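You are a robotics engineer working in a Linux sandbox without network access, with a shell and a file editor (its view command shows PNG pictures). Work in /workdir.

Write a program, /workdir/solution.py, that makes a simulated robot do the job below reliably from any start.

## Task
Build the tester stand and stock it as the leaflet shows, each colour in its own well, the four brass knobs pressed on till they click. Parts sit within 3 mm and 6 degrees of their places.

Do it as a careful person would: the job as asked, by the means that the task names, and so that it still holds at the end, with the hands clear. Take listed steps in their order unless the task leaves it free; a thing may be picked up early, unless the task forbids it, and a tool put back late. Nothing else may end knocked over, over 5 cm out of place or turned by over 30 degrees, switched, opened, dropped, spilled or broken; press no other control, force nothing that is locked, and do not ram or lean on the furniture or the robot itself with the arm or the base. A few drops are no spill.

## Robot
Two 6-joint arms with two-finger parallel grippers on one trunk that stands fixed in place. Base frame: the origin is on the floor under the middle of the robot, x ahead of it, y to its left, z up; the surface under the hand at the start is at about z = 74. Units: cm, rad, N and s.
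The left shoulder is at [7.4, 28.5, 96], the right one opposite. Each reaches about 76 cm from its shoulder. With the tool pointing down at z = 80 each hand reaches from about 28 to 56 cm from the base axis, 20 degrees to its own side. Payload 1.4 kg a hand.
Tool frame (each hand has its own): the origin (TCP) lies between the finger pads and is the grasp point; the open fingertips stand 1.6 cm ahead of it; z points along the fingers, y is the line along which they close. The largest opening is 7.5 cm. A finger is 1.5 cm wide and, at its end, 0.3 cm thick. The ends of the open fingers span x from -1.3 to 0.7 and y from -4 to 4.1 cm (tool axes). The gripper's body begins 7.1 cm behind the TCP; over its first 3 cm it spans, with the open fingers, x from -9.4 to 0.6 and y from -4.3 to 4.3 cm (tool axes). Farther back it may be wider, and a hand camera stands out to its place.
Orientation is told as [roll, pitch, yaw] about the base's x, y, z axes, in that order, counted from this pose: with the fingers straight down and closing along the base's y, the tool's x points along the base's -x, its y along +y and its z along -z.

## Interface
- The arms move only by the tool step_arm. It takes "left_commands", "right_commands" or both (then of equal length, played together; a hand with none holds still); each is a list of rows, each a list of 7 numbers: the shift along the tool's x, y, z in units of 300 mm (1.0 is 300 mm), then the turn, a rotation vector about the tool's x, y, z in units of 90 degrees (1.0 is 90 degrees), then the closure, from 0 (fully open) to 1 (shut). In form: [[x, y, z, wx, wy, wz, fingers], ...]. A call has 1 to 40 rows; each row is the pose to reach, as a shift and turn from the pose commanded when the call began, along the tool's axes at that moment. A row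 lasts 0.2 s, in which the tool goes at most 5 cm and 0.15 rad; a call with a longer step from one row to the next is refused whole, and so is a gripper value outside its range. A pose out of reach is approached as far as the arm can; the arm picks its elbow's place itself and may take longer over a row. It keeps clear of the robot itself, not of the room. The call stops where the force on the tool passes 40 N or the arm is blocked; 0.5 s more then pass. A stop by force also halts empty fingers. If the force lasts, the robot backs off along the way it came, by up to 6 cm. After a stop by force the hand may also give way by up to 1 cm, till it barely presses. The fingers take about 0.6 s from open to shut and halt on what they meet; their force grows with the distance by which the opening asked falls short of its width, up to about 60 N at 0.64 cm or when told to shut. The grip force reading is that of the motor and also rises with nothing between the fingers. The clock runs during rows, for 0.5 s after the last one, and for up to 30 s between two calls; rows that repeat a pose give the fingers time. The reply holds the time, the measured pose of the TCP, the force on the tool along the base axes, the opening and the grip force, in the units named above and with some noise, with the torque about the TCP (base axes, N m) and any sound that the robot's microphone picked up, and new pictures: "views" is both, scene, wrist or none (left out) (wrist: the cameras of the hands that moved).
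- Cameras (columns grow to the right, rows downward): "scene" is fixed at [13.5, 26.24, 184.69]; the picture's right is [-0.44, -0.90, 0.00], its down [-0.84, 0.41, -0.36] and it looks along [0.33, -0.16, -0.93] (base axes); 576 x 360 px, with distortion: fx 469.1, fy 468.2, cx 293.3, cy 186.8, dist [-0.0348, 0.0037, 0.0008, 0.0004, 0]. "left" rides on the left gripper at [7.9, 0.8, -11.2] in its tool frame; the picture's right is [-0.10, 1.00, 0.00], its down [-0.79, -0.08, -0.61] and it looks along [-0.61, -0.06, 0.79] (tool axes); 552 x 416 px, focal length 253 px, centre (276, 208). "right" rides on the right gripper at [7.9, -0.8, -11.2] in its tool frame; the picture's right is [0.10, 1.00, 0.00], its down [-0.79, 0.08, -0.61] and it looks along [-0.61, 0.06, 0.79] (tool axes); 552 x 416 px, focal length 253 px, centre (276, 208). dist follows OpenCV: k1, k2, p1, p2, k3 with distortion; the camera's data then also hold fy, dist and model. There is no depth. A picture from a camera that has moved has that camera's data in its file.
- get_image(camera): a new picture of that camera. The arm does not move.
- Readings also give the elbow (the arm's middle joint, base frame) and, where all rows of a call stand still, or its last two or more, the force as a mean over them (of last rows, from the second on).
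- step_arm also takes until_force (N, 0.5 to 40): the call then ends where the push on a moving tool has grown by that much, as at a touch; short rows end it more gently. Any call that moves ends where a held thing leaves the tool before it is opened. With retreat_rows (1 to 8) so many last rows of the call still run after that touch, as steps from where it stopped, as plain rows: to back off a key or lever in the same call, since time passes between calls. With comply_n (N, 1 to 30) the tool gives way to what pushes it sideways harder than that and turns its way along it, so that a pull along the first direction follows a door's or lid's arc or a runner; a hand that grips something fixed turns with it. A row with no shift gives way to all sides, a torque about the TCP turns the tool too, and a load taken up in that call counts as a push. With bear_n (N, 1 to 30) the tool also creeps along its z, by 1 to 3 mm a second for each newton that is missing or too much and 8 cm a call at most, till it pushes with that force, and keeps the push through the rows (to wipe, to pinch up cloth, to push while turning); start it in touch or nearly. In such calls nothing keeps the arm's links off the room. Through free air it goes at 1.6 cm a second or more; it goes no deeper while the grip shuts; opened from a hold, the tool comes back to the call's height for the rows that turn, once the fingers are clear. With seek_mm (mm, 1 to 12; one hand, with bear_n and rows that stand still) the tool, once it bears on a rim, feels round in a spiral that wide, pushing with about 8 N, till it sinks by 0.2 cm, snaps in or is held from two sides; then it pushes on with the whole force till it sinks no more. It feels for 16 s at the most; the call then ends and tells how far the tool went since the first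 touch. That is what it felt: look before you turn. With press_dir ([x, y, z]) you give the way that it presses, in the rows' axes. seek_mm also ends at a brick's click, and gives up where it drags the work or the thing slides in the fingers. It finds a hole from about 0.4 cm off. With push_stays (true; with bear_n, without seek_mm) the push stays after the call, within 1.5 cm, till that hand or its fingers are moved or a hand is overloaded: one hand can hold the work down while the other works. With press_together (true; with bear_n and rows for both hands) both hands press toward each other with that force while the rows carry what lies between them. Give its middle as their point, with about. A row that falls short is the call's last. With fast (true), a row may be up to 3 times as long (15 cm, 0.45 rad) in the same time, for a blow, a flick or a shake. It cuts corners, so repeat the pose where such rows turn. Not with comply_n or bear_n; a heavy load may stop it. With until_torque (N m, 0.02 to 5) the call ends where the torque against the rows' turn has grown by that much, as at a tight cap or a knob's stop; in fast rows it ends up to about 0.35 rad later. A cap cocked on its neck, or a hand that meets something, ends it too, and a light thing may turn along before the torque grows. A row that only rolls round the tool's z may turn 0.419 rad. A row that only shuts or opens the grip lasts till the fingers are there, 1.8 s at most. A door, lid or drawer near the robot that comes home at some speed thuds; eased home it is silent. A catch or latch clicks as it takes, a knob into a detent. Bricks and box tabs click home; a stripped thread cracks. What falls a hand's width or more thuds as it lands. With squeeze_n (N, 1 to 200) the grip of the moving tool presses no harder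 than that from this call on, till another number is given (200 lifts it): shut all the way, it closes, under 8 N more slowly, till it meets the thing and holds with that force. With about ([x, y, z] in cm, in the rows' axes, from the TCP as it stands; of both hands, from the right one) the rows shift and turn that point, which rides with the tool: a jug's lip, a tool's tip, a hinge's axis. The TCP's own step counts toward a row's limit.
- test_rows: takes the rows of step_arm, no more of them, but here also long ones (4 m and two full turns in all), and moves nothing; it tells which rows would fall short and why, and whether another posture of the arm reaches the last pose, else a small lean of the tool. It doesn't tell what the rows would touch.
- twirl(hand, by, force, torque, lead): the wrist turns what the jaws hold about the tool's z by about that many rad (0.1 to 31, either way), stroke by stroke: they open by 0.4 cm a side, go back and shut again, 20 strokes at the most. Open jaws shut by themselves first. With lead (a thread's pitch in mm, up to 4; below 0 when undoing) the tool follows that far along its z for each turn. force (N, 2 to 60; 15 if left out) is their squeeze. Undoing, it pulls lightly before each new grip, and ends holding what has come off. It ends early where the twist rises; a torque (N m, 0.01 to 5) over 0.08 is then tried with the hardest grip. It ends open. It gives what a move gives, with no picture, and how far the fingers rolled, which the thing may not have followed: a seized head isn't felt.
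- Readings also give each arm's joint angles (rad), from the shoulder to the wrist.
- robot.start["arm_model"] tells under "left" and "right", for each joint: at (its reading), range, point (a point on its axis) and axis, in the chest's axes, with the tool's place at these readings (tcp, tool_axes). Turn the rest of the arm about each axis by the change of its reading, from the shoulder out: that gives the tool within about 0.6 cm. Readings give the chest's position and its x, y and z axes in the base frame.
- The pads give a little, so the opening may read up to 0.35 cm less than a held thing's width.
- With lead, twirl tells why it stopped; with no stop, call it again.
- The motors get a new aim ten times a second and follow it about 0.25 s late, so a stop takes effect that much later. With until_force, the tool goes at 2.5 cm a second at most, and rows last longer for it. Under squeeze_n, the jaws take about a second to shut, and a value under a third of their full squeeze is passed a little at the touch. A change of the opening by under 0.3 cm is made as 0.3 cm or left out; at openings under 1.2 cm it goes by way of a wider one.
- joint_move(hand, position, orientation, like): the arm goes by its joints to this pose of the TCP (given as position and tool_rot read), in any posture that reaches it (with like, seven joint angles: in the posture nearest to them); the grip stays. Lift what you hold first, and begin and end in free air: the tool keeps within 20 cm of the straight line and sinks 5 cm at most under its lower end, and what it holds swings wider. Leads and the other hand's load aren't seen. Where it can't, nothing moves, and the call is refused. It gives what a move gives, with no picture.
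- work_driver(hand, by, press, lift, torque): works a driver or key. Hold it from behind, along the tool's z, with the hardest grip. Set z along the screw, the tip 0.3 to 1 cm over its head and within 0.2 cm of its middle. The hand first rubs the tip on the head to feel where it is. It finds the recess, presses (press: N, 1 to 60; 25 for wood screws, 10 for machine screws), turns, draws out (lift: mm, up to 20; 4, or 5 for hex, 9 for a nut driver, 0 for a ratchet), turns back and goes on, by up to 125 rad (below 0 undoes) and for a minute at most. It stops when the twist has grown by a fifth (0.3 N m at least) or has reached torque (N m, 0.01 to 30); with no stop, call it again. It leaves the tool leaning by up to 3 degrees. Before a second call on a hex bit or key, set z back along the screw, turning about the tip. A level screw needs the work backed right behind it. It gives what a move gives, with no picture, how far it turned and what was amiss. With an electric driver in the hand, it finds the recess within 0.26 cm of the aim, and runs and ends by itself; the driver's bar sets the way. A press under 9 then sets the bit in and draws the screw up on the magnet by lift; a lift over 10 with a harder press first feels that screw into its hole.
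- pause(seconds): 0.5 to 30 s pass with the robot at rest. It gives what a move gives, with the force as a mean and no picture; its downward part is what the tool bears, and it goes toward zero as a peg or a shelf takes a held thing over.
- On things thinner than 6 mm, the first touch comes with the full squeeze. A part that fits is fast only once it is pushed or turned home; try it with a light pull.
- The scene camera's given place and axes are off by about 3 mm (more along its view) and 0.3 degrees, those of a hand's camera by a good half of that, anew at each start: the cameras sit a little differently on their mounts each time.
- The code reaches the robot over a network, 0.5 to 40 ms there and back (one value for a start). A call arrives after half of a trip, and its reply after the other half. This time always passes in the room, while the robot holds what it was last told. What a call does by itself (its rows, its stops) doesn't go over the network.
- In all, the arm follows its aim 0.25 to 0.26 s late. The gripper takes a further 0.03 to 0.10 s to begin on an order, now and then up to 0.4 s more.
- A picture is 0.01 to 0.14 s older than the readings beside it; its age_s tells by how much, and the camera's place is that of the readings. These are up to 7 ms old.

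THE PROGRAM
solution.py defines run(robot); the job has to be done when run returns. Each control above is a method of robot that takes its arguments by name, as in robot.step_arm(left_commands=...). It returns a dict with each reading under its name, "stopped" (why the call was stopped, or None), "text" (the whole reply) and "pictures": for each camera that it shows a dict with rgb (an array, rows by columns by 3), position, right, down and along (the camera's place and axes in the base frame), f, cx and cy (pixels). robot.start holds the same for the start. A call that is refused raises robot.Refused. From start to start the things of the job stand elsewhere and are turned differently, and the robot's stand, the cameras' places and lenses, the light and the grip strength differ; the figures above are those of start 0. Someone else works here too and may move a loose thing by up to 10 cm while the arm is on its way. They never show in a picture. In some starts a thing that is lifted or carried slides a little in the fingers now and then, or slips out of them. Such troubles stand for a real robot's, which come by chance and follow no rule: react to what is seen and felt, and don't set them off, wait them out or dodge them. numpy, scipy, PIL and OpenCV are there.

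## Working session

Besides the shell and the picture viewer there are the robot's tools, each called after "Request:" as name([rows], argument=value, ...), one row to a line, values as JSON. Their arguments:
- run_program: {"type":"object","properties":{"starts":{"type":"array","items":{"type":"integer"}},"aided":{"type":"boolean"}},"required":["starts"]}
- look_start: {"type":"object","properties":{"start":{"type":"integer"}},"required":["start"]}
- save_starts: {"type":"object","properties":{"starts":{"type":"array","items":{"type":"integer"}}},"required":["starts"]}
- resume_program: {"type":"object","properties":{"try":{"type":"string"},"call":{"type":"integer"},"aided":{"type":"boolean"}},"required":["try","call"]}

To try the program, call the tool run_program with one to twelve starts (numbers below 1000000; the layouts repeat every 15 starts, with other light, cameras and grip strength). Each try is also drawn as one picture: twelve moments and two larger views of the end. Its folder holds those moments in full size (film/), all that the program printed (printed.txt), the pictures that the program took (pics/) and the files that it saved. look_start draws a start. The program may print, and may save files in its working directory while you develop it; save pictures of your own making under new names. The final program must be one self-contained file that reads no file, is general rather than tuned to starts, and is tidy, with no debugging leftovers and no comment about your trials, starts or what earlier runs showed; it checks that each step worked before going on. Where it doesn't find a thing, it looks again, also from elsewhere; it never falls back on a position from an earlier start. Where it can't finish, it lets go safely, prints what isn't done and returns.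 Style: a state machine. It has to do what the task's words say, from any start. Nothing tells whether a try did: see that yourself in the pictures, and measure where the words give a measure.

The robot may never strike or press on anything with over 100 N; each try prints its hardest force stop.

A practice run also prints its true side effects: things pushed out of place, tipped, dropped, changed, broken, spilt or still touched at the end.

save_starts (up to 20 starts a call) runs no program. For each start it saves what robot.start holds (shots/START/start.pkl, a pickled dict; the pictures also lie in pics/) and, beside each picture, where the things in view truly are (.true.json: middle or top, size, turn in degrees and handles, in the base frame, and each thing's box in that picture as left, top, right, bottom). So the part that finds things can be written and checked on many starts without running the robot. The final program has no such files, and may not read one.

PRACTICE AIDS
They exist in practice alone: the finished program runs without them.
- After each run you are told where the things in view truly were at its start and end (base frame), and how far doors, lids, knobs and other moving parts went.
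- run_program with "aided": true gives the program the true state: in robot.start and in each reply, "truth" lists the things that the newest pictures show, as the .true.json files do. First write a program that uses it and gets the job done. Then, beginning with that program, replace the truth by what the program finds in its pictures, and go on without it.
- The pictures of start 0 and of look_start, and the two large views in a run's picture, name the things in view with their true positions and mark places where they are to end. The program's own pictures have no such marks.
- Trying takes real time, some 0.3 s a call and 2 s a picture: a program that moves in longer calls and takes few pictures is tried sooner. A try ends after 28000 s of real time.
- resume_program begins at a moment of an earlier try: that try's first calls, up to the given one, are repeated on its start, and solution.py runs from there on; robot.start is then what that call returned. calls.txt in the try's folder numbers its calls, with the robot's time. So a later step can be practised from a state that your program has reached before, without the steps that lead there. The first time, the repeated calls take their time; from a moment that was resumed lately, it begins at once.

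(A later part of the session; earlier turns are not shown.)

```bash
cd /workdir && grep -n "TROUBLE\|Giving\|Not done" runs/035_start66/log.txt | head -40; wc -l runs/035_start66/log.txt; python3 dev/B.py 035 | sed 's/ | /\n/g' | awk '/^035/{printf "\n%s: ",$1} /!|<|shove|end/{printf "%s | ", $0}'
```

```text
1005:== c574 t1200 RECOVER blotter holder (3) TROUBLE the blotter holder didn't go in
1016:== c580 t1210 RECOVER blotter holder (3) TROUBLE the blotter holder isn't to be seen
1022:== c583 t1213 RECOVER blotter holder (3) TROUBLE the blotter holder isn't to be seen
1027:== c586 t1217 RECOVER blotter holder (3) TROUBLE the blotter holder isn't to be seen
1032:== c589 t1220 RECOVER blotter holder (3) TROUBLE the blotter holder isn't to be seen
1038:== c592 t1224 RECOVER blotter holder (3) TROUBLE the blotter holder isn't to be seen
1044:== c595 t1228 RECOVER blotter holder (3) TROUBLE the blotter holder isn't to be seen
1050:== c598 t1231 RECOVER blotter holder (3) TROUBLE the blotter holder isn't to be seen
1056:== c601 t1235 RECOVER blotter holder (3) TROUBLE the blotter holder isn't to be seen
1061:== c604 t1239 RECOVER blotter holder (3) TROUBLE the blotter holder isn't to be seen
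1066:== c607 t1242 RECOVER blotter holder (3) TROUBLE the blotter holder isn't to be seen
1071:== c610 t1246 RECOVER blotter holder (3) TROUBLE the blotter holder isn't to be seen
1089:== c619 t1266 RECOVER blotter holder (3) TROUBLE the blotter holder isn't to be seen
1094:== c622 t1270 RECOVER blotter holder (3) TROUBLE the blotter holder isn't to be seen
1100:== c625 t1273 RECOVER blotter holder (3) TROUBLE the blotter holder isn't to be seen
1111:== c630 t1280 RECOVER blotter holder (3) TROUBLE the blotter holder isn't to be seen
1117:== c633 t1284 RECOVER blotter holder (3) TROUBLE the blotter holder isn't to be seen
1149:== c652 t1320 RECOVER blotter holder (3) TROUBLE the blotter holder didn't go in
1185:== c672 t1366 RECOVER blotter holder (3) TROUBLE the blotter holder didn't go in
1219:== c692 t1408 RECOVER blotter holder (3) TROUBLE the blotter holder didn't go in
1252:== c712 t1452 RECOVER blotter holder (3) TROUBLE the blotter holder didn't go in
1426 runs/035_start66/log.txt

035_start63: c149 slotted l0.1/10 shove base [-38. -1.2 0. 0. 0. 6. ] | c335 name bo l0.8/40 shove rack [-13.6 38. 0. 0. -0. 14. ] | c651 jar r0.1/15.~~~ !c673 jar didn't go in. | c691  == end c708 t1451 | 
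035_start64: c131 slotted l0.2/10 shove base [-37.7 4.8 0. 0. 0. 14. ] | c297 name bo l2.1/49 shove rack [-35.9 12.5 0. 0. -0. 14. ] | c644  == end c653 t1324 | 
035_start65: c151 slotted l0.1/15 shove base [-39. -12.3 0. -0. 0. 6. ] | c326 name bo l2.8/49 shove rack [-12.3 21.7 0. 0. -0. 6. ] | c706  == end c725 t1487 | 
035_start66: c278 name bo l0.3/19 shove rack [-38. -0.8 0. 0. 0. 14. ] | c545 blotter r0.2/25..~~~~~~ !c574 blotter holder didn't go in !c580 blotter holder isn't to be seen !c583 blotter holder isn't to be seen !c586 blotter holder isn't to be seen !c589 blotter holder isn't to be seen !c592 blotter holder isn't to be seen !c595 blotter holder isn't to be seen !c598 blotter holder isn't to be seen !c601 blotter holder isn't to be seen !c604 blotter holder isn't to be seen !c607 blotter holder isn't to be seen !c610 blotter holder isn't to be seen !c613 GIVEUP  !c619 blotter holder isn't to be seen !c622 blotter holder isn't to be seen !c625 blotter holder isn't to be seen !c630 blotter holder isn't to be seen !c633 blotter holder isn't to be seen.~~~ !c652 blotter holder didn't go in.~~~ !c672 blotter holder didn't go in.~~~ !c692 blotter holder didn't go in.~~~~ !c712 blotter holder didn't go in.~~~~ !c736 GIVEUP  | c795  == end c815 t1699 | 
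035_start67: c127 slotted l0.4/10 shove slotted shelf [-0. -0. 0. -0. -0. 24.] | c312 name bo l1.2/40 shove rack [-65.7 11.4 0. 0. 0. 38. ] | c335 name bo l0.0/15 shove base [-37.8 -3.7 0. -0. 0. 6. ] | c381 green t l1.4/37 shove rack [ 38.5 -45.4 0. 0. 0. -34.4] | c690 jar r0.1/20..~~~ !c715 jar didn't go in.. | c741  == end c760 t1571 | 
035_start68: c83 side pa l2.3/50 !c97 left arm fell short. | c150 slotted r0.1/10 shove base [-37.1 17. 0. 0. 0. 6. ] | c325 name bo l2.8/37 shove rack [ 3.2 14.7 0. 0. -0. 14. ] | c693  == end c712 t1484 | 
035_start69: c188 knob r0.0/15..~~~~ !c223 knob didn't go in.. | c284 knob r0.1/20..~~~ !c313 knob didn't go in.~ | c339 name bo l2.2/34 shove rack [-20. 0.8 0. 0. 0. 24. ] | c360 name bo l3.6/60 !c379 something is in way of left hand..~ | c636 blotter r0.1/25.~~~ !c659 blotter holder didn't go in. | c732  == end c741 t1544 | 
035_start70: c119 slotted l0.6/15 shove slotted shelf [-19.9 -2.2 -0. -0. -0. 14. ] | c138 slotted l0.1/15 shove base [-37.9 -3.2 0. -0. 0. 6. ] | c215 knob r0.0/15.~~ !c239 knob didn't go in.~~~ !c260 knob didn't go in.~~~~ !c283 knob didn't go in. | c362 name bo l3.8/52 shove rack [-96.1 70.6 0. 0. -0. 38. ] | c423 green t l4.0/52 shove rack [ 30. -102.9 0. 0. 0. -34.4] | c546 purple  l0.2/30.~~~ !c569 purple tester didn't go in. | c756  == end c794 t1612 | 
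035_start71: c143 slotted l0.1/10 shove base [-38.9 12.5 0. 0. 0. 14. ] | c297 knob r0.1/20.~~ !c325 knob didn't go in..~ | c357 name bo l0.7/43 shove rack [-36.9 17.5 0. 0. 0. 14. ] | c713  == end c731 t1520 | 
035_start72: c287 name bo l2.8/40 shove rack [-36.9 17.6 0. 0. 0. 24. ] !c291 something is in way of left hand | c302 name bo l3.0/52 shove rack [-36.8 17.8 0. 0. 0. 24. ] | c323 name bo l0.0/15 shove base [-37.5 -6.4 0. -0. 0. 6. ] | c689  == end c698 t1466 | 
035_start73: c106 plain s r1.4/40.~~~ !c135 plain shelf didn't go in. | c156 slotted l0.1/10 shove base [-38. -1. 0. 0. 0. 6.] | c236 knob r0.0/20.~~~ !c262 knob didn't go in. | c286 knob r0.1/25..~~~ !c316 knob didn't go in..~~ !c339 knob didn't go in.. | c544 purple  r0.4/20.~~~ !c567 purple tester didn't go in.~~~ !c585 purple tester didn't go in.. | c711 blotter r0.3/30.~~~ !c734 blotter holder didn't go in.~ | c783  == end c792 t1657 | 
035_start74: c148 slotted l0.5/10 shove slotted shelf [-0. 0. 0. -0. -0. 24.] | c209 knob r1.7/50..~~ !c247 knob didn't go in. !c263 knob didn't go in.~~~ | c283 knob l0.0/20 !c286 knob has been moved | c426 name bo l3.1/34 shove rack [-12.9 21.4 0. 0. -0. 14. ] !c440 left arm held thing left tool | c711 blotter r0.2/30..~~~~ !c739 blotter holder didn't go in.. | c851  == end c860 t1773 | 
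```

```bash
cd /workdir && python3 dev/fin.py 035; ls runs/035_start66 | head -30
```

```text
start63 side p 1/0 1/0 | plain  1/0 | slotte 1/0 | name b 2/0 | holder 2/0 1/0 1/0 1/0 | jar - | tester 1/0 1/0 1/0 0/0 2/0 2/0 | knob - - - -
start64 side p 1/0 1/0 | plain  1/0 | slotte 2/0 | name b 2/0 | holder 1/0 1/0 1/0 0/0 | jar - | tester 2/0 1/0 2/0 1/0 1/0 1/0 | knob - - - -
start65 side p 1/0 2/0 | plain  1/0 | slotte 0/0 | name b 1/0 | holder 1/0 1/0 0/0 1/0 | jar - | tester 1/0 1/0 0/0 1/0 1/0 0/0 | knob - - - -
start66 side p 1/0 1/0 | plain  1/0 | slotte 1/0 | name b 4/2 | holder 1/0 1/0 11/0 0/0 | jar - | tester 1/0 2/0 1/0 1/0 2/0 2/0 | knob - - - -
start67 side p 1/0 1/0 | plain  1/0 | slotte 0/0 | name b 1/0 | holder 0/0 0/0 0/0 0/0 | jar - | tester 1/0 1/0 1/0 1/0 1/0 1/0 | knob - - - -
start68 side p 2/0 1/0 | plain  1/0 | slotte 1/0 | name b 2/0 | holder 0/0 1/0 1/0 1/0 | jar - | tester 2/0 2/0 2/0 0/0 1/0 1/0 | knob - - - -
start69 side p 1/0 1/0 | plain  1/0 | slotte 0/0 | name b 1/0 | holder 0/0 1/0 1/0 0/0 | jar - | tester 1/0 1/0 1/0 1/0 2/0 1/0 | knob - - - -
start70 side p 0/0 1/0 | plain  1/0 | slotte 1/0 | name b 1/0 | holder 1/0 1/0 0/0 1/0 | jar - | tester 1/0 1/0 1/0 1/0 1/0 1/0 | knob - - - -
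start71 side p 1/0 1/0 | plain  1/0 | slotte 1/0 | name b 1/0 | holder 1/0 1/0 1/0 1/0 | jar - | tester 1/0 1/0 0/0 0/0 2/0 1/0 | knob - - - -
start72 side p 0/0 0/0 | plain  1/0 | slotte 0/0 | name b 1/0 | holder 1/0 1/0 0/0 1/0 | jar - | tester 1/0 1/0 1/0 1/0 2/0 1/0 | knob - - - -
start73 side p 1/0 0/0 | plain  1/0 | slotte 1/0 | name b 1/0 | holder 0/0 1/0 1/0 0/0 | jar - | tester 0/0 1/0 1/0 1/0 2/0 1/0 | knob - - - -
start74 side p 1/0 0/0 | plain  1/0 | slotte 0/0 | name b 1/0 | holder 1/0 0/0 0/0 1/0 | jar - | tester 0/0 1/0 1/0 1/0 2/0 1/0 | knob - - - -
b0005.pkl
b0008.pkl
b0010.pkl
b0012.pkl
b0014.pkl
b0017.pkl
b0019.pkl
b0021.pkl
b0024.pkl
b0026.pkl
b0030.pkl
b0033.pkl
b0037.pkl
b0040.pkl
b0042.pkl
b0051.pkl
b0055.pkl
b0057.pkl
b0060.pkl
b0063.pkl
b0066.pkl
b0069.pkl
b0075.pkl
b0079.pkl
b0081.pkl
b0084.pkl
b0087.pkl
b0091.pkl
b0103.pkl
b0108.pkl
```

```bash
cd /workdir && cat src/90_job.py
```

```text
# ---------------------------------------------------------------- the job

VIEWS = [(29, 30, 101, 0, 12), (42, 30, 98, 0, 28), (34, 10, 98, -15, 20), (30, 42, 100, 25, 25), (24, 14, 102, -40, 8)]
PARKS = [VIEWS[0], VIEWS[3], (22, 52, 102, 50, 20)]
GRASP_LEEWAY = np.r_[0.2, 0.13, 0.16, rad([1.5, 3.0, 1.5])]
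WATCH_ANGLES = [(80, 35), (60, 22), (95, 24)]
HOVER, MOST_SLIDE = 0.7, 0.7
MOST_MISHAPS, REGRASP_EVERY, MOST_SHOVES = 12, 4, 6


class State(Enum):
    SURVEY = auto()
    CALIBRATE = auto()
    READ_LEAFLET = auto()
    PLAN = auto()
    PLAN_RIGHTING = auto()
    SHOVE = auto()
    PICK = auto()
    CARRY = auto()
    ALIGN = auto()
    INSERT = auto()
    PRESS = auto()
    RELEASE = auto()
    PUT_BACK = auto()
    RECOVER = auto()
    SEARCH = auto()
    GIVE_UP = auto()
    INSPECT = auto()
    STRAIGHTEN = auto()
    FINISH = auto()
    DONE = auto()


def view_joints(arm, view):
    x, y, z, yaw, pitch = view
    return arm.joints_for(tool_pose((x, MIRROR[arm.side] * y, z), MIRROR[arm.side] * rad(yaw), rad(pitch)))


def seat_leeway(thing):
    """How exactly a thing has to be lined up with its seat, as a twist about the middle of its underside."""
    x, y, _ = thing.shape.high
    return np.r_[0.07, 0.07, 0.02, np.minimum([0.12 / y, 0.12 / x], rad(1.5)), rad(10) if thing.grip.round else min(0.05 / max(x, y), rad(2))]


class Job:
    """A state machine: each state is the method of the same name, which returns the next state."""

    def __init__(self, robot):
        self.belief = Belief()
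        self.body, self.scene = Body(robot, self.belief), Scene(self.belief)
        self.arms, self.state = self.body.arms, State.SURVEY
        self.asked, self.steps = [], []
        self.step = self.grasp = self.shoving = self.origin = self.pinch_height = self.spin = self.trouble = None
        self.mishaps = self.shoves = self.inspections = 0

    def run(self):
        while self.state is not State.DONE:
            try:
                self.state = getattr(self, self.state.name.lower())()
            except Trouble as trouble:
                self.trouble, self.mishaps = trouble, self.mishaps + 1
                self.state = State.RECOVER if self.mishaps <= MOST_MISHAPS else State.GIVE_UP

    # ---- helpers

    @property
    def arm(self):
        return self.grasp.arm

    def look(self, arms, *needed):
        """Each needed thing has to be seen or, if it is hidden, held or resting on something that is seen."""
        pictures = self.body.pictures(*arms)
        verdicts = [self.scene.study(picture, needed) for picture in pictures]
        for thing in needed:
            own, roots = ([verdict.get(t) for verdict in verdicts] for t in (thing, thing.root))
            if not any(own) and (False in own or not any(roots) and thing.carrier not in self.arms):
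                raise Trouble(f"the {thing.name} isn't to be seen")
        return pictures

    def look_for(self, thing):
        """Looks from several sides at where a thing should be or, if it is lost, was last seen; True if it is there."""
        lost = not thing.known
        middle = thing.last_seen[None, :3, 3] if lost else apply(thing.pose, [thing.shape.middle])
        for bearing, slope in ((0, 50), (35, 42), (-35, 42)):
            arm = self.body.left if middle[0, 1] > bearing / 5 else self.body.right
            with suppress(Trouble):
                picture = self.view(arm, middle, rad(bearing), slope, 28, *([] if lost else [thing]))
                if picture and (not lost or self.scene.find(picture, thing)):
                    return True
        return False

    def park(self, arm, clear_of):
        """Takes an arm to the post that is farthest from some joints of the other one."""
        posts = [view_joints(arm, view) for view in PARKS]
        arm.travel(max(posts, key=lambda post: min(arm.other.gap_to_other(clear_of, post).min(), 5)), self.scene.known())

    def travel(self, arm, goal):
        """Takes an arm to the goal. If the way isn't clear, the other arm is parked and, if need be, this one before it."""
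        way = np.linspace(arm.q, goal, 10)[1:]
        if arm.gap_to_other(way, arm.other.q).min() > 1.5:
            with suppress(NoWay):
                return arm.travel(goal, self.scene.known())
        try:
            self.park(arm.other, way)
            return arm.travel(goal, self.scene.known())
        except NoWay:
            if arm.load:
                raise
        self.park(arm, arm.other.q[None])
        self.park(arm.other, np.linspace(arm.q, goal, 10)[1:])
        return arm.travel(goal, self.scene.known())

    def head_for(self, hold, distance):
        """Takes the working hand to where it stands off from a tool pose. One to which there is no way is shunned in this step."""
        try:
            self.travel(self.arm, self.arm.joints_for(backed(hold, distance)))
        except NoWay:
            self.arm.shunned.append(hold)
            raise

    def view(self, arm, points, bearing, slope, distance, *needed):
        """Takes a picture of the points from about the given side; None if the arm can't get there."""
        goal = viewpoint(arm, points, bearing, slope, distance, self.scene.known())
        if goal is None:
            return None
        arm.set_opening(7.5)
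        try:
            self.travel(arm, goal)
        except NoWay:
            return None
        return self.look([arm], *needed)[0]

    def entry(self, short=0.0, height=0.0):
        """The held thing's pose at the mouth of its seat, or short of it by a share of the way in, and higher."""
        seat = self.step.seat
        return shift(z=height) @ seat.pose @ frame(p=short * seat.way_in + seat.depth * UP) @ self.spin

    def post_watcher(self):
        """Puts the idle hand, if it can get there, where its camera sees the seat from another side than the working one."""
        step, watcher = self.step, self.arm.other
        hold = step.seat.pose @ self.spin @ inv(step.thing.place)
        x, y, _ = step.thing.shape.high
        points = apply(step.seat.pose, lattice((-x, x), (-y, y), step.seat.depth + 0.3))
        bearing = yaw_of(hold[:3, :3] @ TOOL_DOWN)
        aside, slope = WATCH_ANGLES[self.mishaps % len(WATCH_ANGLES)]
        bearing = max(bearing + rad(aside), -0.3) if watcher.side == "right" else min(bearing - rad(aside), 0.3)
        if abs(bearing) > rad(100):
            bearing = 0.0
        planned = self.arm.joints_for(np.array([backed(hold, step.thing.grip.stand_off), hold]))
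        goal = viewpoint(watcher, points, bearing, slope, 23, self.scene.known(), planned)
        if goal is not None and sweep(watcher, watcher.q, goal) > 1:
            watcher.set_opening(7.5)
            with suppress(NoWay):
                watcher.travel(goal, self.scene.known())

    def face(self, site):
        """Takes the open hand to where it stands off from its grasp, and looks. The site is the thing itself or its seat."""
        arm, thing, hold = self.arm, self.grasp.thing, self.grasp.holds[0]
        planned = site.pose
        arm.set_opening(thing.grip.opening)
        self.head_for(planned @ hold, thing.grip.stand_off)
        self.look([arm], thing)
        if norm((site.pose - planned)[:3, 3]) > 2.0:
            raise Trouble(f"the {thing.name} has been moved")
        if np.isinf(awkwardness(arm, (site.pose @ hold)[None], 0, thing.grip, self.scene.known(without=[thing]))[0]):
            raise Trouble(f"no room to grasp the {thing.name}")

    def close_in(self, site):
        """Puts the open fingers round the thing."""
        arm, hold, pinch = self.arm, self.grasp.holds[0], frame(p=PINCH)
        arm.straight(backed(site.pose @ hold, 0.4), pace=0.9)
        for _ in range(2):
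            arm.aim(pinch, site.pose @ hold @ pinch, GRASP_LEEWAY)
            self.look([arm], self.grasp.thing)
            if arm.miss(pinch, site.pose @ hold @ pinch, GRASP_LEEWAY, 0) < 2:
                break

    def take_hold(self):
        thing = self.grasp.thing
        self.face(thing)
        self.close_in(thing)
        self.arm.shut(thing.grip.squeeze)
        if not self.arm.holds(thing):
            raise Trouble(f"the fingers didn't close on the {thing.name}")

    def load_height(self):
        """How high the lowest corner of the held thing is over the mouth of its seat."""
        thing, seat = self.step.thing, self.step.seat
        x, y, _ = thing.shape.high
        return apply(thing.pose, lattice((-x, x), (-y, y), 0))[:, 2].min() - seat.pose[2, 3] - seat.depth

    def pinched_at(self):
        """How high on the held thing the fingers are."""
        return apply(inv(self.step.thing.place), PINCH)[2]

    def let_go(self):
        arm, grip = self.arm, self.grasp.thing.grip
        arm.load = None
        arm.rest()
        arm.set_opening(grip.opening)
        arm.rest(3)
        with suppress(NoWay):
            arm.withdraw(grip.stand_off)

    def start_afresh(self):
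        self.mishaps = self.shoves = 0
        for arm in self.arms:
            arm.shunned.clear()

    def step_done(self):
        step = self.steps.pop(0)
        if not step.interim:
            step.thing.settle(step.seat)
            self.start_afresh()
        return State.PLAN

    # ---- states

    def survey(self):
        for view in VIEWS:
            arms = [arm for arm in self.arms if arm.clearance(view_joints(arm, view)[None], self.scene.known())[0] > 2.5]
            for arm in arms:
                arm.set_opening(7.5)
                self.travel(arm, view_joints(arm, view))
            for picture in self.look(arms):
                for thing in self.scene.missing():
                    self.scene.find(picture, thing)
            if not self.scene.missing() and view is not VIEWS[0]:
                return State.PLAN if self.asked else State.CALIBRATE
        raise Trouble("can't find the " + ", ".join(thing.name for thing in self.scene.missing()))

    def calibrate(self):
        """Views known things from very different postures, which tells how far each arm is off its readings."""
        scene = self.scene
        for arm, outer in zip(self.arms, (scene.rack, scene.tray)):
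            for thing, bearing, slope in ((outer, 10, 20), (scene.base, -10, 68), (scene.base, -50, 30)):
                self.view(arm, apply(thing.pose, [(-3, 6 * MIRROR[arm.side], 3)]), rad(bearing) * MIRROR[arm.side], slope, 26)
            self.travel(arm, view_joints(arm, VIEWS[0]))
        return State.READ_LEAFLET

    def read_leaflet(self):
        scene = self.scene
        for distance, slope in ((22, 25), (25, 35), (21, 15), (30, 30)):
            dots = apply(scene.leaflet.pose @ shift(-0.2), [*PLAN_DOTS, BLANK_PAPER])
            picture = self.view(self.body.right if dots[0, 1] < 0 else self.body.left, dots, yaw_of(scene.easel.pose), slope, distance)
            testers = picture and (scene.read_plan(picture) or scene.find(picture, scene.easel) and scene.read_plan(picture))
            if testers:
                self.asked = leaflet_steps(scene, testers)
                self.steps, self.mishaps = list(self.asked), 0
                return State.PLAN
        raise Trouble("can't read the leaflet")

    def plan(self):
        arms, scene = self.arms, self.scene
        self.step = self.grasp = None
        may_shove = self.shoves < MOST_SHOVES
        if may_shove and len(scene.group(scene.rack)) == 1 and astray(scene.rack, scene.rack.pose):
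            self.shoving = shove_back(arms, scene, scene.rack) or clearing_shove(arms, scene)
            if self.shoving:
                return State.SHOVE
        if not self.steps:
            return State.INSPECT
        step = self.step = self.steps[0]
        if step.seated():
            return self.step_done()
        if self.mishaps > MOST_MISHAPS:
            raise Trouble(f"can't get a good hold of the {step.thing.name}")
        if step.thing.fallen:
            return State.PLAN_RIGHTING
        grasp = grasp_for(arms, scene, step)
        if grasp.cost > EASY_ENOUGH and step.stopover not in (None, step.thing.seat):
            self.steps.insert(0, Step(step.thing, step.stopover, interim=True))
            return State.PLAN
        if grasp.cost > EASY_ENOUGH and may_shove:
            self.shoving = helpful_shove(arms, scene, step, grasp.cost) or np.isinf(grasp.cost) and clearing_shove(arms, scene)
            if self.shoving:
                return State.SHOVE
        if np.isinf(grasp.cost):
            raise Trouble(f"the {step.thing.name} is out of reach")
        self.grasp = grasp
        return State.PICK

    def plan_righting(self):
        """A fallen thing is stood up first. If others leave no room for that, it waits till the next of them is out of the way."""
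        grasp = righting_grasp(self.arms, self.scene, self.step.thing)
        following = next((step for step in self.steps if not step.thing.fallen), None)
        if grasp.cost < (15 if following else np.inf):
            self.grasp = grasp
            return State.PICK
        if following is None:
            raise Trouble(f"the {self.step.thing.name} has fallen out of reach")
        self.steps.remove(following)
        self.steps.insert(0, following)
        return State.PLAN

    def shove(self):
        self.grasp, thing = self.shoving.grasp, self.shoving.thing
        self.shoves += 1
        self.take_hold()
        arm, start, home = self.arm, thing.pose, thing.home
        hold = inv(start) @ arm.pose
        length = sweep(arm, arm.q, arm.joints_for(self.shoving.pose @ hold))
        try:
            arm.drag(slide(start, self.shoving.pose, np.r_[np.linspace(0, 1, int(length / 1.5) + 3)[1:], 1, 1]) @ hold)
        finally:
            thing.put(None, on_table(arm.pose @ inv(hold)), sliding(start, 0.6, 3))
            thing.shoved_from(home)
        self.let_go()
        self.look([arm], thing)
        thing.shoved_from(home)
        return State.PLAN

    def pick(self):
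        self.take_hold()
        arm, thing = self.arm, self.step.thing
        lift = self.step.sites[0][1]
        self.origin = thing.seat or Seat(None, thing.pose)
        thing.pinched_by(arm, self.grasp.holds[0])
        arm.load, self.pinch_height, self.body.clicked = thing, self.pinched_at(), False
        arm.straight(shift(z=lift + 0.5) @ arm.pose, pace=0.4, rest=1)
        self.look([arm], thing)
        return State.PUT_BACK if on_its_side(self.origin.pose) else State.CARRY

    def carry(self):
        arm, thing, seat = self.arm, self.step.thing, self.step.seat
        holds = seat.pose @ thing.grip.spins @ inv(thing.place)
        costs = awkwardness(arm, holds, seat.depth + LIFT, thing.grip, self.scene.known())
        if costs.min() > self.grasp.cost + 6 or thing.grip.stands and self.pinched_at() > self.pinch_height + MOST_SLIDE:
            return State.PUT_BACK
        self.spin = thing.grip.spins[costs.argmin()]
        self.head_for(self.entry(1) @ inv(thing.place), 4.0)
        self.post_watcher()
        planned = seat.pose
        self.look(self.arms, thing, *seat.guides)
        if norm((seat.pose - planned)[:3, 3]) > 1.5:
            raise Trouble(f"the place for the {thing.name} has been moved")
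        arm.straight(self.entry(1, HOVER) @ inv(thing.place), pace=0.8, rest=1)
        if seat.way_in.any():
            arm.straight(self.entry(0.15, HOVER) @ inv(thing.place))
        if on_its_side(seat.pose):
            arm.set_down()
            return State.RELEASE
        return State.ALIGN

    def align(self):
        arm, thing = self.arm, self.step.thing
        leeway = seat_leeway(thing) * (1 if self.step.seat.depth else 2.5)
        for good_enough in (1.3, 1.5, 1.8, 2.1, 2.5, 3.0):
            arm.aim(thing.place, self.entry(), leeway, HOVER)
            self.look(self.arms, thing, *self.step.seat.guides)
            if arm.miss(thing.place, self.entry(), leeway, HOVER) < good_enough:
                return State.INSERT
            if self.load_height() < -0.1:
                break
        raise Trouble(f"can't line up the {thing.name}")

    def insert(self):
        arm, step, thing = self.arm, self.step, self.step.thing
        landing, _ = arm.nearest(thing.place, self.entry(), seat_leeway(thing), [1])
        arm.sink(landing, step.seat.depth)
        arm.rest()
        thing.loosen(thing.slip(0.08, 1.5))
        self.look(self.arms, thing, *step.seat.guides)
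        if step.seat.depth and step.error()[0] > 0.15 + 0.35 * step.seat.depth + 0.2 * step.clicks:
            thing.loosen(thing.slip(0.15, 3))
            raise Trouble(f"the {thing.name} didn't go in")
        return State.PRESS if step.clicks else State.RELEASE

    def press(self):
        arm, point = self.arm, self.step.thing.pose[:3, 3]
        goal = arm.joints_for(shift(z=-0.3) @ arm.pose)
        for force in range(6, 28, 2):
            arm.push(goal, force, point)
            if self.body.clicked:
                arm.push(goal, 3, point)
                return State.RELEASE
        raise Trouble("the knob didn't click")

    def release(self):
        step, thing = self.step, self.step.thing
        if step.seat.carrier:
            thing.hand_over(step.seat.carrier)
            thing.loosen(LEANING if thing is self.scene.board else spreads(0.1, 1.0))
        else:
            thing.put(None, step.seat.pose, sliding(step.seat.pose, 0.5, 2))
        thing.seat = step.seat.carrier and step.seat
        self.let_go()
        self.look(self.arms, thing, *step.seat.guides)
        if not (step.clicks or step.interim or step.seated()):
            raise Trouble(f"the {thing.name} isn't seated")
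        return self.step_done()

    def put_back(self):
        """Makes it the next step to set the load down, so that it can be grasped anew."""
        seat, self.grasp.cost = resting_place(self.arm, self.scene, self.origin)
        self.step = Step(self.arm.load, seat, interim=True)
        self.steps = [self.step] + [step for step in self.steps if not step.interim]
        self.pinch_height, self.mishaps = self.pinched_at(), self.mishaps + 1
        return State.CARRY

    def recover(self):
        """Gets the hand clear. A load that is still held is tried again or, now and then, put back to be grasped anew."""
        if self.grasp:
            arm, thing = self.arm, self.grasp.thing
            if arm.load and self.step.clicks and self.body.clicked:
                return State.RELEASE
            if arm.load and arm.holds(thing):
                arm.rest()
                with suppress(NoWay):
                    arm.straight(shift(z=np.clip(1.2 - self.load_height(), 0.5, 3.5)) @ arm.pose, pace=0.4)
                self.look(self.arms, thing)
                return State.CARRY if self.mishaps % REGRASP_EVERY else State.PUT_BACK
            if arm.load:
                thing.forget()
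                self.steps = [step for step in self.steps if not step.interim]
            if arm.closure == 1 or arm.clearance(arm.q[None], self.scene.known())[0] < 1:
                self.let_go()
        self.grasp = None
        return State.SEARCH if self.step else State.SURVEY

    def search(self):
        """Looks for the step's thing and its seat; what isn't where it should be is sought all over the table."""
        wanted = [self.step.thing, *self.step.seat.guides]
        for thing in dict.fromkeys([t.root for t in wanted] + wanted):
            if (thing.known or thing.carrier is None) and not self.look_for(thing):
                thing.forget()
        return State.SURVEY if self.scene.missing() else State.PLAN

    def give_up(self):
        """Drops the step and, if they rest on it, the later ones. A load is put back or, failing that, set down where it is."""
        print(f"Giving up: {self.trouble}.")
        scene, step = self.scene, self.step
        self.start_afresh()
        if step is None:
            return State.FINISH
        vital, pending = step.thing in scene.structure, any(other.thing is step.thing and not other.interim for other in self.steps)
        self.steps = [other for other in self.steps if other.thing is not step.thing and other.thing.known and not vital]
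        scene.things = scene.known()
        if self.grasp and self.arm.load:
            if pending:
                return State.PUT_BACK
            with suppress(Trouble):
                self.arm.set_down()
            step.thing.put(None, step.thing.pose, sliding(step.thing.pose, 1, 5))
            self.let_go()
        return State.PLAN if scene.base.known and scene.rack.known else State.FINISH

    def inspect(self):
        """Looks the stand over from both sides. A loose part that has left its seat is placed once more."""
        scene, self.inspections = self.scene, self.inspections + 1
        loose = [step for step in self.asked if step.done and not step.clicks and step.thing not in scene.structure]
        seen = set()
        for arm in self.arms:
            side = MIRROR[arm.side]
            picture = self.view(arm, apply(scene.base.pose, [(0, 5 * side, 10)]), yaw_of(scene.base.pose) - side * rad(25), 30, 32)
            verdicts = scene.study(picture, [step.thing for step in loose]) if picture else {}
            seen |= {step for step in loose if verdicts.get(step.thing) is not False}
        for step in loose:
            if step not in seen and not self.look_for(step.thing):
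                step.thing.forget()
        if self.inspections < 2:
            self.steps = [step for step in loose if not step.done]
        if not self.steps:
            return State.STRAIGHTEN if scene.board.settled else State.FINISH
        return State.SURVEY if scene.missing() else State.PLAN

    def straighten(self):
        """The name board has play in its slot. If it leans, the fingers narrow round it, short of a grip, till it stands upright."""
        board = self.scene.board
        self.grasp = best_grasp(self.arms, board, [(board.seat.pose, 0, self.scene.known(without=[board]))])
        for _ in range(3 if np.isfinite(self.grasp.cost) else 0):
            board.loosen(spreads(0, (0, 4, 0)))
            self.face(board.seat)
            if tilt_of(board.place) < rad(1.8):
                break
            self.close_in(board.seat)
            self.arm.set_opening(board.grip.size + 0.3)
            self.arm.rest(10)
            self.let_go()
        return State.FINISH

    def finish(self):
        for arm in self.arms:
            with suppress(Trouble):
                arm.set_opening(7.5)
                self.travel(arm, view_joints(arm, VIEWS[0]))
        undone = [f"the {step.thing.name}" for step in self.asked if not step.done] if self.asked else ["the whole stand"]
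        if self.scene.rack.known and astray(self.scene.rack, self.scene.rack.pose, 1.15):
            undone.append("putting back the rack")
        print("Not done: " + ", ".join(undone) + "." if undone else "The stand is built and stocked.")
        return State.DONE


def run(robot):
    Job(robot).run()
```

```bash
cd /workdir && cat src/60_arm.py
```

```text
# ---------------------------------------------------------------- moving the arms

HAND_MIDDLE = (-3.0, 0.0, -10.0)
DOWNWARD, LONGEST_LEAD = np.eye(6)[1], 11.2
HAND_CORNERS = [(8.9, 0, -12.3), (0, 2, -1), (0, -2, -1), (-8, 3, -8), (-8, -3, -8)]
TRUNK = Shape(boxes=[(-20, -70, 0, 15.5, 70, 86)], rods=[(x, y, 6.0, 80, 100) for x, y, _ in SHOULDER.values()])


class Trouble(Exception):
    """Something did not go as it should."""


class NoWay(Trouble):
    """A move was given up before it began."""


class Arm(Limb):
    """A soft arm: a joint only moves while its command leads it by enough to overcome its friction."""

    STIFFNESS = np.array([80.0, 80.0, 80.0, 10.0, 10.0, 10.0])
    FRICTION = np.array([4.3, 1.7, 12, 8.6, 10.5, 10.6]) / 1000
    FRICTION_PER_CM = np.array([0, 0.48, 0, 0.8, 0.6, 0]) / 1000
    SMALLEST_STEP = np.array([2.5, 4, 4, 3, 3, 3]) / 1000
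    RUN_UP = np.array([7, 8, 8, 14, 14, 12]) / 1000
    HEADING = np.array([1, 1, -1, -1, 1, 1])

    def __init__(self, body, side):
        super().__init__(body.belief, side)
        self.body, self.drift, self.shunned = body, np.zeros(6), []
        self.command = self.load = self.white = None
        self.closure, self.synced = 0.0, False

    @property
    def other(self):
        return self.body.right if self.side == "left" else self.body.left

    def spheres(self, q, width, load):
        """Centres (a row for each set of joints) and radii of spheres that cover arm, hand and load."""
        own = hand_spheres(width)
        if load and self.load:
            points = apply(self.load.place, self.load.shape.edges[::4, :3])
            own = np.vstack([own, np.c_[points, np.full(len(points), 0.1)]])
        centres = np.concatenate([apply(self.pose_at(q), own[:, :3]), apply(self.stand, link_spheres(self.side, q + self.offsets))], -2)
        return centres, np.r_[own[:, 3], np.full(5, LINK_RADIUS)]

    def clearance(self, q, things, width=None, load=True, cap=3.0, other_at=None):
        """The least gap, at each set of joints, to the table, the things and the other arm at the joints given for it."""
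        centres, radii = self.spheres(q, self.width if width is None else width, load)
        gaps = np.minimum(clearance(centres, radii, [t for t in things if t is not self.load], cap), (centres[..., 2] - radii).min(1) - TABLE)
        corners = apply(forward(self.side, q), HAND_CORNERS)
        gaps = np.minimum(gaps, TRUNK.distance(corners.reshape(-1, 3)).reshape(len(q), -1).min(1) - 2.6)
        return gaps if other_at is None else np.minimum(gaps, self.gap_to_other(q, other_at))

    def gap_to_other(self, q, other_at):
        """The room, at each set of joints, beyond what the robot keeps between its arms; it keeps more round the wrists and links."""
        (mine, radii), (theirs, sizes) = self.spheres(q, self.width, True), self.other.spheres(other_at, self.other.width, True)
        a, b = ((r > 0.9) | (np.arange(len(r)) % 5 == 0) for r in (radii, sizes))
        return (norm(mine[:, a, None] - theirs[b], axis=-1) - 1.5 * (radii[a, None] + sizes[b])).min((1, 2)) - 3.0

    def rows(self, commands):
        back = inv(forward(self.side, self.command))
        scale = np.repeat([30, np.pi / 2], 3)
        return [[*map(float, untwist(back @ forward(self.side, q)) / scale), self.closure] for q in commands]

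    def play(self, commands, **options):
        """Sends joint commands, a row for each and more where a step would be too long."""
        rows = [self.command]
        for q in commands:
            q = within_reach(q)
            step = untwist(inv(forward(self.side, rows[-1])) @ forward(self.side, q))
            parts = int(max(norm(step[:3]) / 4.3, norm(step[3:]) / 0.13)) + 1
            rows += list(np.linspace(rows[-1], q, parts + 1)[1:])
        for first in range(1, len(rows), 40):
            chunk = rows[first:first + 40]
            reply = self.body.call("step_arm", **{f"{self.side}_commands": self.rows(chunk)}, **options)
            self.command = chunk[-1]
            if reply["stopped"] or "out of reach" in reply["text"]:
                self.body.lose_commands()
                raise Trouble(f"the {self.side} arm {reply['stopped'] or 'fell short'}")
            if self.load and not self.holds(self.load):
                raise Trouble(f"the {self.load.name} has slipped out")

    def sync(self):
        """Sets the command anew, in free air, so that it is known exactly."""
        command = within_reach(self.command_for(self.q), 0.03)
        T = forward(self.side, command)
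        angles = Rotation.from_matrix(T[:3, :3] @ TOOL_DOWN).as_euler("xyz")
        with suppress(NoWay):
            reply = self.body.call("joint_move", hand=self.side, position=T[:3, 3].tolist(), orientation=angles.tolist())
            self.command, self.synced = command, True
            if reply["stopped"]:
                self.body.lose_commands()

    def lead_against(self, q, force, point, torque=(0, 0, 0)):
        """The lead with which the joints exert a force at a point, and a torque in N cm."""
        return np.r_[force, torque] @ self.jacobian(q, point) / 100 / self.STIFFNESS

    def command_for(self, q, heading=0):
        """The command that brings the joints to q when they come with the signs of heading; for zero, that keeps them there."""
        pose = self.pose_at(q)
        levers = np.abs(self.jacobian(q, apply(pose, HAND_MIDDLE))[2])
        command = q + self.drift + np.sign(heading) * (self.FRICTION + self.FRICTION_PER_CM * levers)
        if self.load:
            command += self.lead_against(q, self.load.grip.weight * UP, apply(pose @ self.load.place, self.load.shape.middle))
        return command

    def lever(self, point):
        """How far a point on the tool sinks for a radian of the shoulder."""
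        return -self.jacobian(self.q, point)[2, 1]

    def follow(self, path, rest=2):
        """Takes the joints through a path; those with next to nothing to do stay where they are."""
        path = np.vstack([self.q, path])
        idle = np.abs(path - self.q).max(0) < self.SMALLEST_STEP
        path[:, idle] = self.q[idle]
        commands = [self.command_for(q, q - before) for before, q in zip(path, path[1:])]
        self.via = [q for q in path[1:-1] if norm(q - path[-1]) > 0.05]
        self.play(commands + commands[-1:] * rest)

    def approach(self, goal):
        """Backs off the joints that have to move, toward the robot, and brings them in from there; learns from what they miss."""
        moving = goal != self.q
        heading = self.HEADING * moving
        run_up, goal = self.RUN_UP * heading, goal + self.lag * moving + self.PLAY * heading
        self.via = [goal - 2 * run_up]
        self.play([self.command_for(goal - run_up, -heading)] * 2
                  + [self.command_for(goal - share * run_up, heading) for share in (1, 0.5, 0, 0, 0)])
        if norm((self.pose_at(goal) - self.pose)[:3, 3]) > 0.9:
            raise Trouble(f"something is in the way of the {self.side} hand")
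        self.drift += 0.25 * moving * np.clip(goal - self.q, -self.RUN_UP, self.RUN_UP)
        self.drift = np.clip(self.drift, -self.RUN_UP, self.RUN_UP)

    def straight(self, pose, pace=0.6, rest=2):
        """Moves the tool along a straight line, by pace cm a row."""
        start = self.pose
        step = untwist(inv(start) @ pose)
        count = int(max(norm(step[:3]), 25 * norm(step[3:])) / pace) + 1
        path = self.joints_for(np.array([start @ twist(step * share) for share in np.arange(1, count + 1) / count]))
        if joint_room(path).min() < -0.1:
            raise NoWay(f"the {self.side} arm can't reach")
        self.follow(path, rest)

    def withdraw(self, distance):
        """Backs the hand away, as nearly along its way out as the arm reaches."""
        inward = (SHOULDER[self.side] - self.pose[:3, 3]) * (1, 1, 0)
        ways = [way_out(self.pose) + share * inward / norm(inward) for share in (0, 0.2, 0.4, 0.7)] + [UP]
        poses = frame(p=distance * np.array(ways)) @ self.pose
        self.straight(poses[np.minimum(joint_room(self.joints_for(poses)), 0).argmax()], pace=0.9)

    def travel(self, goal, things):
        if not self.synced:
            self.sync()
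        stops = route(self, goal, things)
        path = []
        for start, end in zip(stops, stops[1:]):
            count = int(sweep(self, start, end) / 2.6 + 2.5)
            shares = np.arange(1, count + 1) / count
            path += list(start + np.outer(shares - 0.6 * np.sin(2 * np.pi * shares) / (2 * np.pi), end - start))
        self.follow(path, rest=3)

    def nearest(self, rider, goal, leeway, free):
        """The joints that bring a frame riding on the tool nearest to the goal when only the free ones move, and the miss in leeways."""
        q = self.q.copy()
        for _ in range(3):
            T = self.pose_at(q) @ rider
            miss = untwist(inv(T) @ goal) / leeway
            J = block_diag(T[:3, :3].T, T[:3, :3].T) @ self.jacobian(q, T[:3, 3]) / leeway[:, None]
            q[free] += np.linalg.pinv(J[:, free]) @ miss
        return q, norm(miss)

    def miss(self, rider, goal, leeway, hover):
        """How far the rider is off the goal; from a hover, how far it would be once the shoulder alone had lowered it."""
        height = (self.pose @ rider - goal)[2, 3]
        if hover and not 0.35 * hover < height < 1.8 * hover:
            return np.inf
        return self.nearest(rider, goal, leeway, [1] if hover else [])[1]

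    def aim(self, rider, goal, leeway, hover=0.0):
        """Works at the miss until it is small, with no more joints than need be, since each comes to rest a little at random."""
        for attempt in range(10):
            if self.miss(rider, goal, leeway, hover) < 1 + 0.06 * attempt:
                break
            for free in ([0, 4, 5], [3], [0, 3, 4, 5], [1, 2, 3], [0, 1, 2, 3, 4, 5]):
                q, miss = self.nearest(rider, goal, leeway, sorted({*free, 1}) if hover else free)
                if miss < 0.7:
                    break
            if hover:
                q[1] -= hover / self.lever(goal[:3, 3])
                if 1 not in free and abs(q[1] - self.q[1]) * self.lever(goal[:3, 3]) < 0.4 * hover:
                    q[1] = self.q[1]
            self.approach(q)

    def bear(self, goal, force, point, rows=2):
        """Heads for the goal, and presses down with a force at a point on the tool once there."""
        heading = np.where(np.abs(goal - self.q) < self.SMALLEST_STEP, 0, goal - self.q)
        command = self.command_for(goal, heading) + self.lead_against(goal, -force * UP, point)
        self.play([(self.command + command) / 2] + [command] * (rows - 1))

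    def push(self, goal, force, point):
        """Presses down hard. Where that takes too long a lead, the push leans toward the line from the wrist, where the arm is stiffer."""
        stiff = point - apply(self.stand, linkage(self.side, goal + self.offsets)[1][3])
        for share in np.linspace(0, 1, 11):
            lead = self.lead_against(goal, -force * (UP + share * stiff * (1, 1, 0) / stiff[2]), point)
            command = self.command_for(goal, lead) + lead
            if norm((self.pose_at(command) - self.pose)[:3, 3]) < LONGEST_LEAD:
                break
        self.play([command] * 2)

    def wiggle(self, goal, force, point, sideways, arm_length):
        """Eases off, then presses down lightly while a sideways force goes round and a twist goes to and fro."""
        command = self.command_for(goal, DOWNWARD) + self.lead_against(goal, -force * UP, point)
        leads = [self.lead_against(goal, sideways * np.array([np.cos(a), np.sin(a), 0]), point, sideways * arm_length * np.sin(0.75 * a) * UP)
                 for a in np.arange(16) * np.pi / 4]
        self.play([self.command_for(goal, -DOWNWARD)] * 2 + [command + lead for lead in leads] + [command] * 2)

    def sink(self, landing, depth):
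        """Lowers the load to the landing and on into its seat, wiggling it where it stalls. Returns how deep it went."""
        def gone():
            return ((top - self.pose) @ self.load.place)[2, 3]

        top, stalls = self.pose_at(landing), 0
        point = (top @ self.load.place)[:3, 3]
        self.follow([(self.q + landing) / 2, landing + DOWNWARD * 0.2 / self.lever(point)], rest=0)
        while gone() < depth + 0.3 and stalls <= (0 if gone() > depth - min(0.3, 0.4 * depth) else 5 if gone() > 0.1 else 3):
            before = gone()
            goal = self.joints_for(shift(z=-before - (0.05 if stalls else 0.15 if before < 0.1 else 0.45)) @ top)
            if stalls:
                self.wiggle(goal, 1.5, point, 1.0 + 0.8 * stalls, 3 + 0.6 * self.load.shape.high[:2].max())
            else:
                self.bear(goal, 2.0, point)
            stalls = 0 if gone() - before > (0.15 if stalls else 0.06) else stalls + 1
        return gone()

    def set_down(self):
        """Lowers the load until something bears it."""
        for _ in range(60):
            before, point = self.pose[2, 3], (self.pose @ self.load.place)[:3, 3]
            self.bear(self.joints_for(shift(z=-0.6) @ self.pose), 1.0, point, rows=3)
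            if before - self.pose[2, 3] < 0.1:
                break

    def drag(self, poses):
        """Takes the tool through poses against friction, adding to each joint's lead what it falls short."""
        extra, most = np.zeros(6), np.array([7, 7, 5, 3, 3, 1.5]) / self.STIFFNESS
        for goal in self.joints_for(poses):
            command = self.command_for(goal, goal - self.q) + extra
            self.play([(self.command + command) / 2, command, command])
            extra = np.clip(extra + 0.6 * (goal - self.q), -most, most)

    def rest(self, rows=1, **options):
        """Takes the strain off the joints."""
        self.play([self.command_for(self.q)] * rows, **options)

    def set_opening(self, width):
        """The opening that the fingers are to take with the next rows."""
        self.closure = max(0.0, 1 - width / 7.5)

    def holds(self, thing):
        return self.closure == 1 and abs(self.width - thing.grip.size) < 0.28

    def shut(self, squeeze):
        self.closure = 1.0
        self.rest(6, squeeze_n=squeeze)


class Body:
    """Both arms and the line to the robot."""

    def __init__(self, robot, belief):
        self.robot, self.belief, self.clicked = robot, belief, False
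        self.left, self.right = self.arms = Arm(self, "left"), Arm(self, "right")
        self.read(robot.start)
        self.lose_commands()

    def lose_commands(self):
        """At the start and after a stop, all that is known of either arm's command is that it is near the reading."""
        for arm in self.arms:
            arm.command, arm.synced = arm.q, False

    def read(self, reply):
        for arm in self.arms:
            arm.read(reply)
        self.clicked |= any(sound in str(reply.get("heard")) for sound in ("snap", "click"))
        return reply

    def call(self, control, **arguments):
        try:
            return self.read(getattr(self.robot, control)(**arguments))
        except self.robot.Refused as refusal:
            raise NoWay(f"{control} was refused: {refusal}") from None

    def picture(self, data, arm):
        picture = Picture(data, arm, arm.white)
        picture.block_fingers(arm.other, 5)
        centres, radii = arm.other.spheres(arm.other.q, arm.other.width, False)
        picture.block_spheres(centres[radii > 0.9], radii[radii > 0.9] + 0.6)
        arm.white = picture.white
        return picture

    def pictures(self, *arms):
        reply = self.call("step_arm", views="wrist", **{f"{arm.side}_commands": arm.rows([arm.command]) for arm in arms})
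        return [self.picture(reply["pictures"][arm.side], arm) for arm in arms]
```

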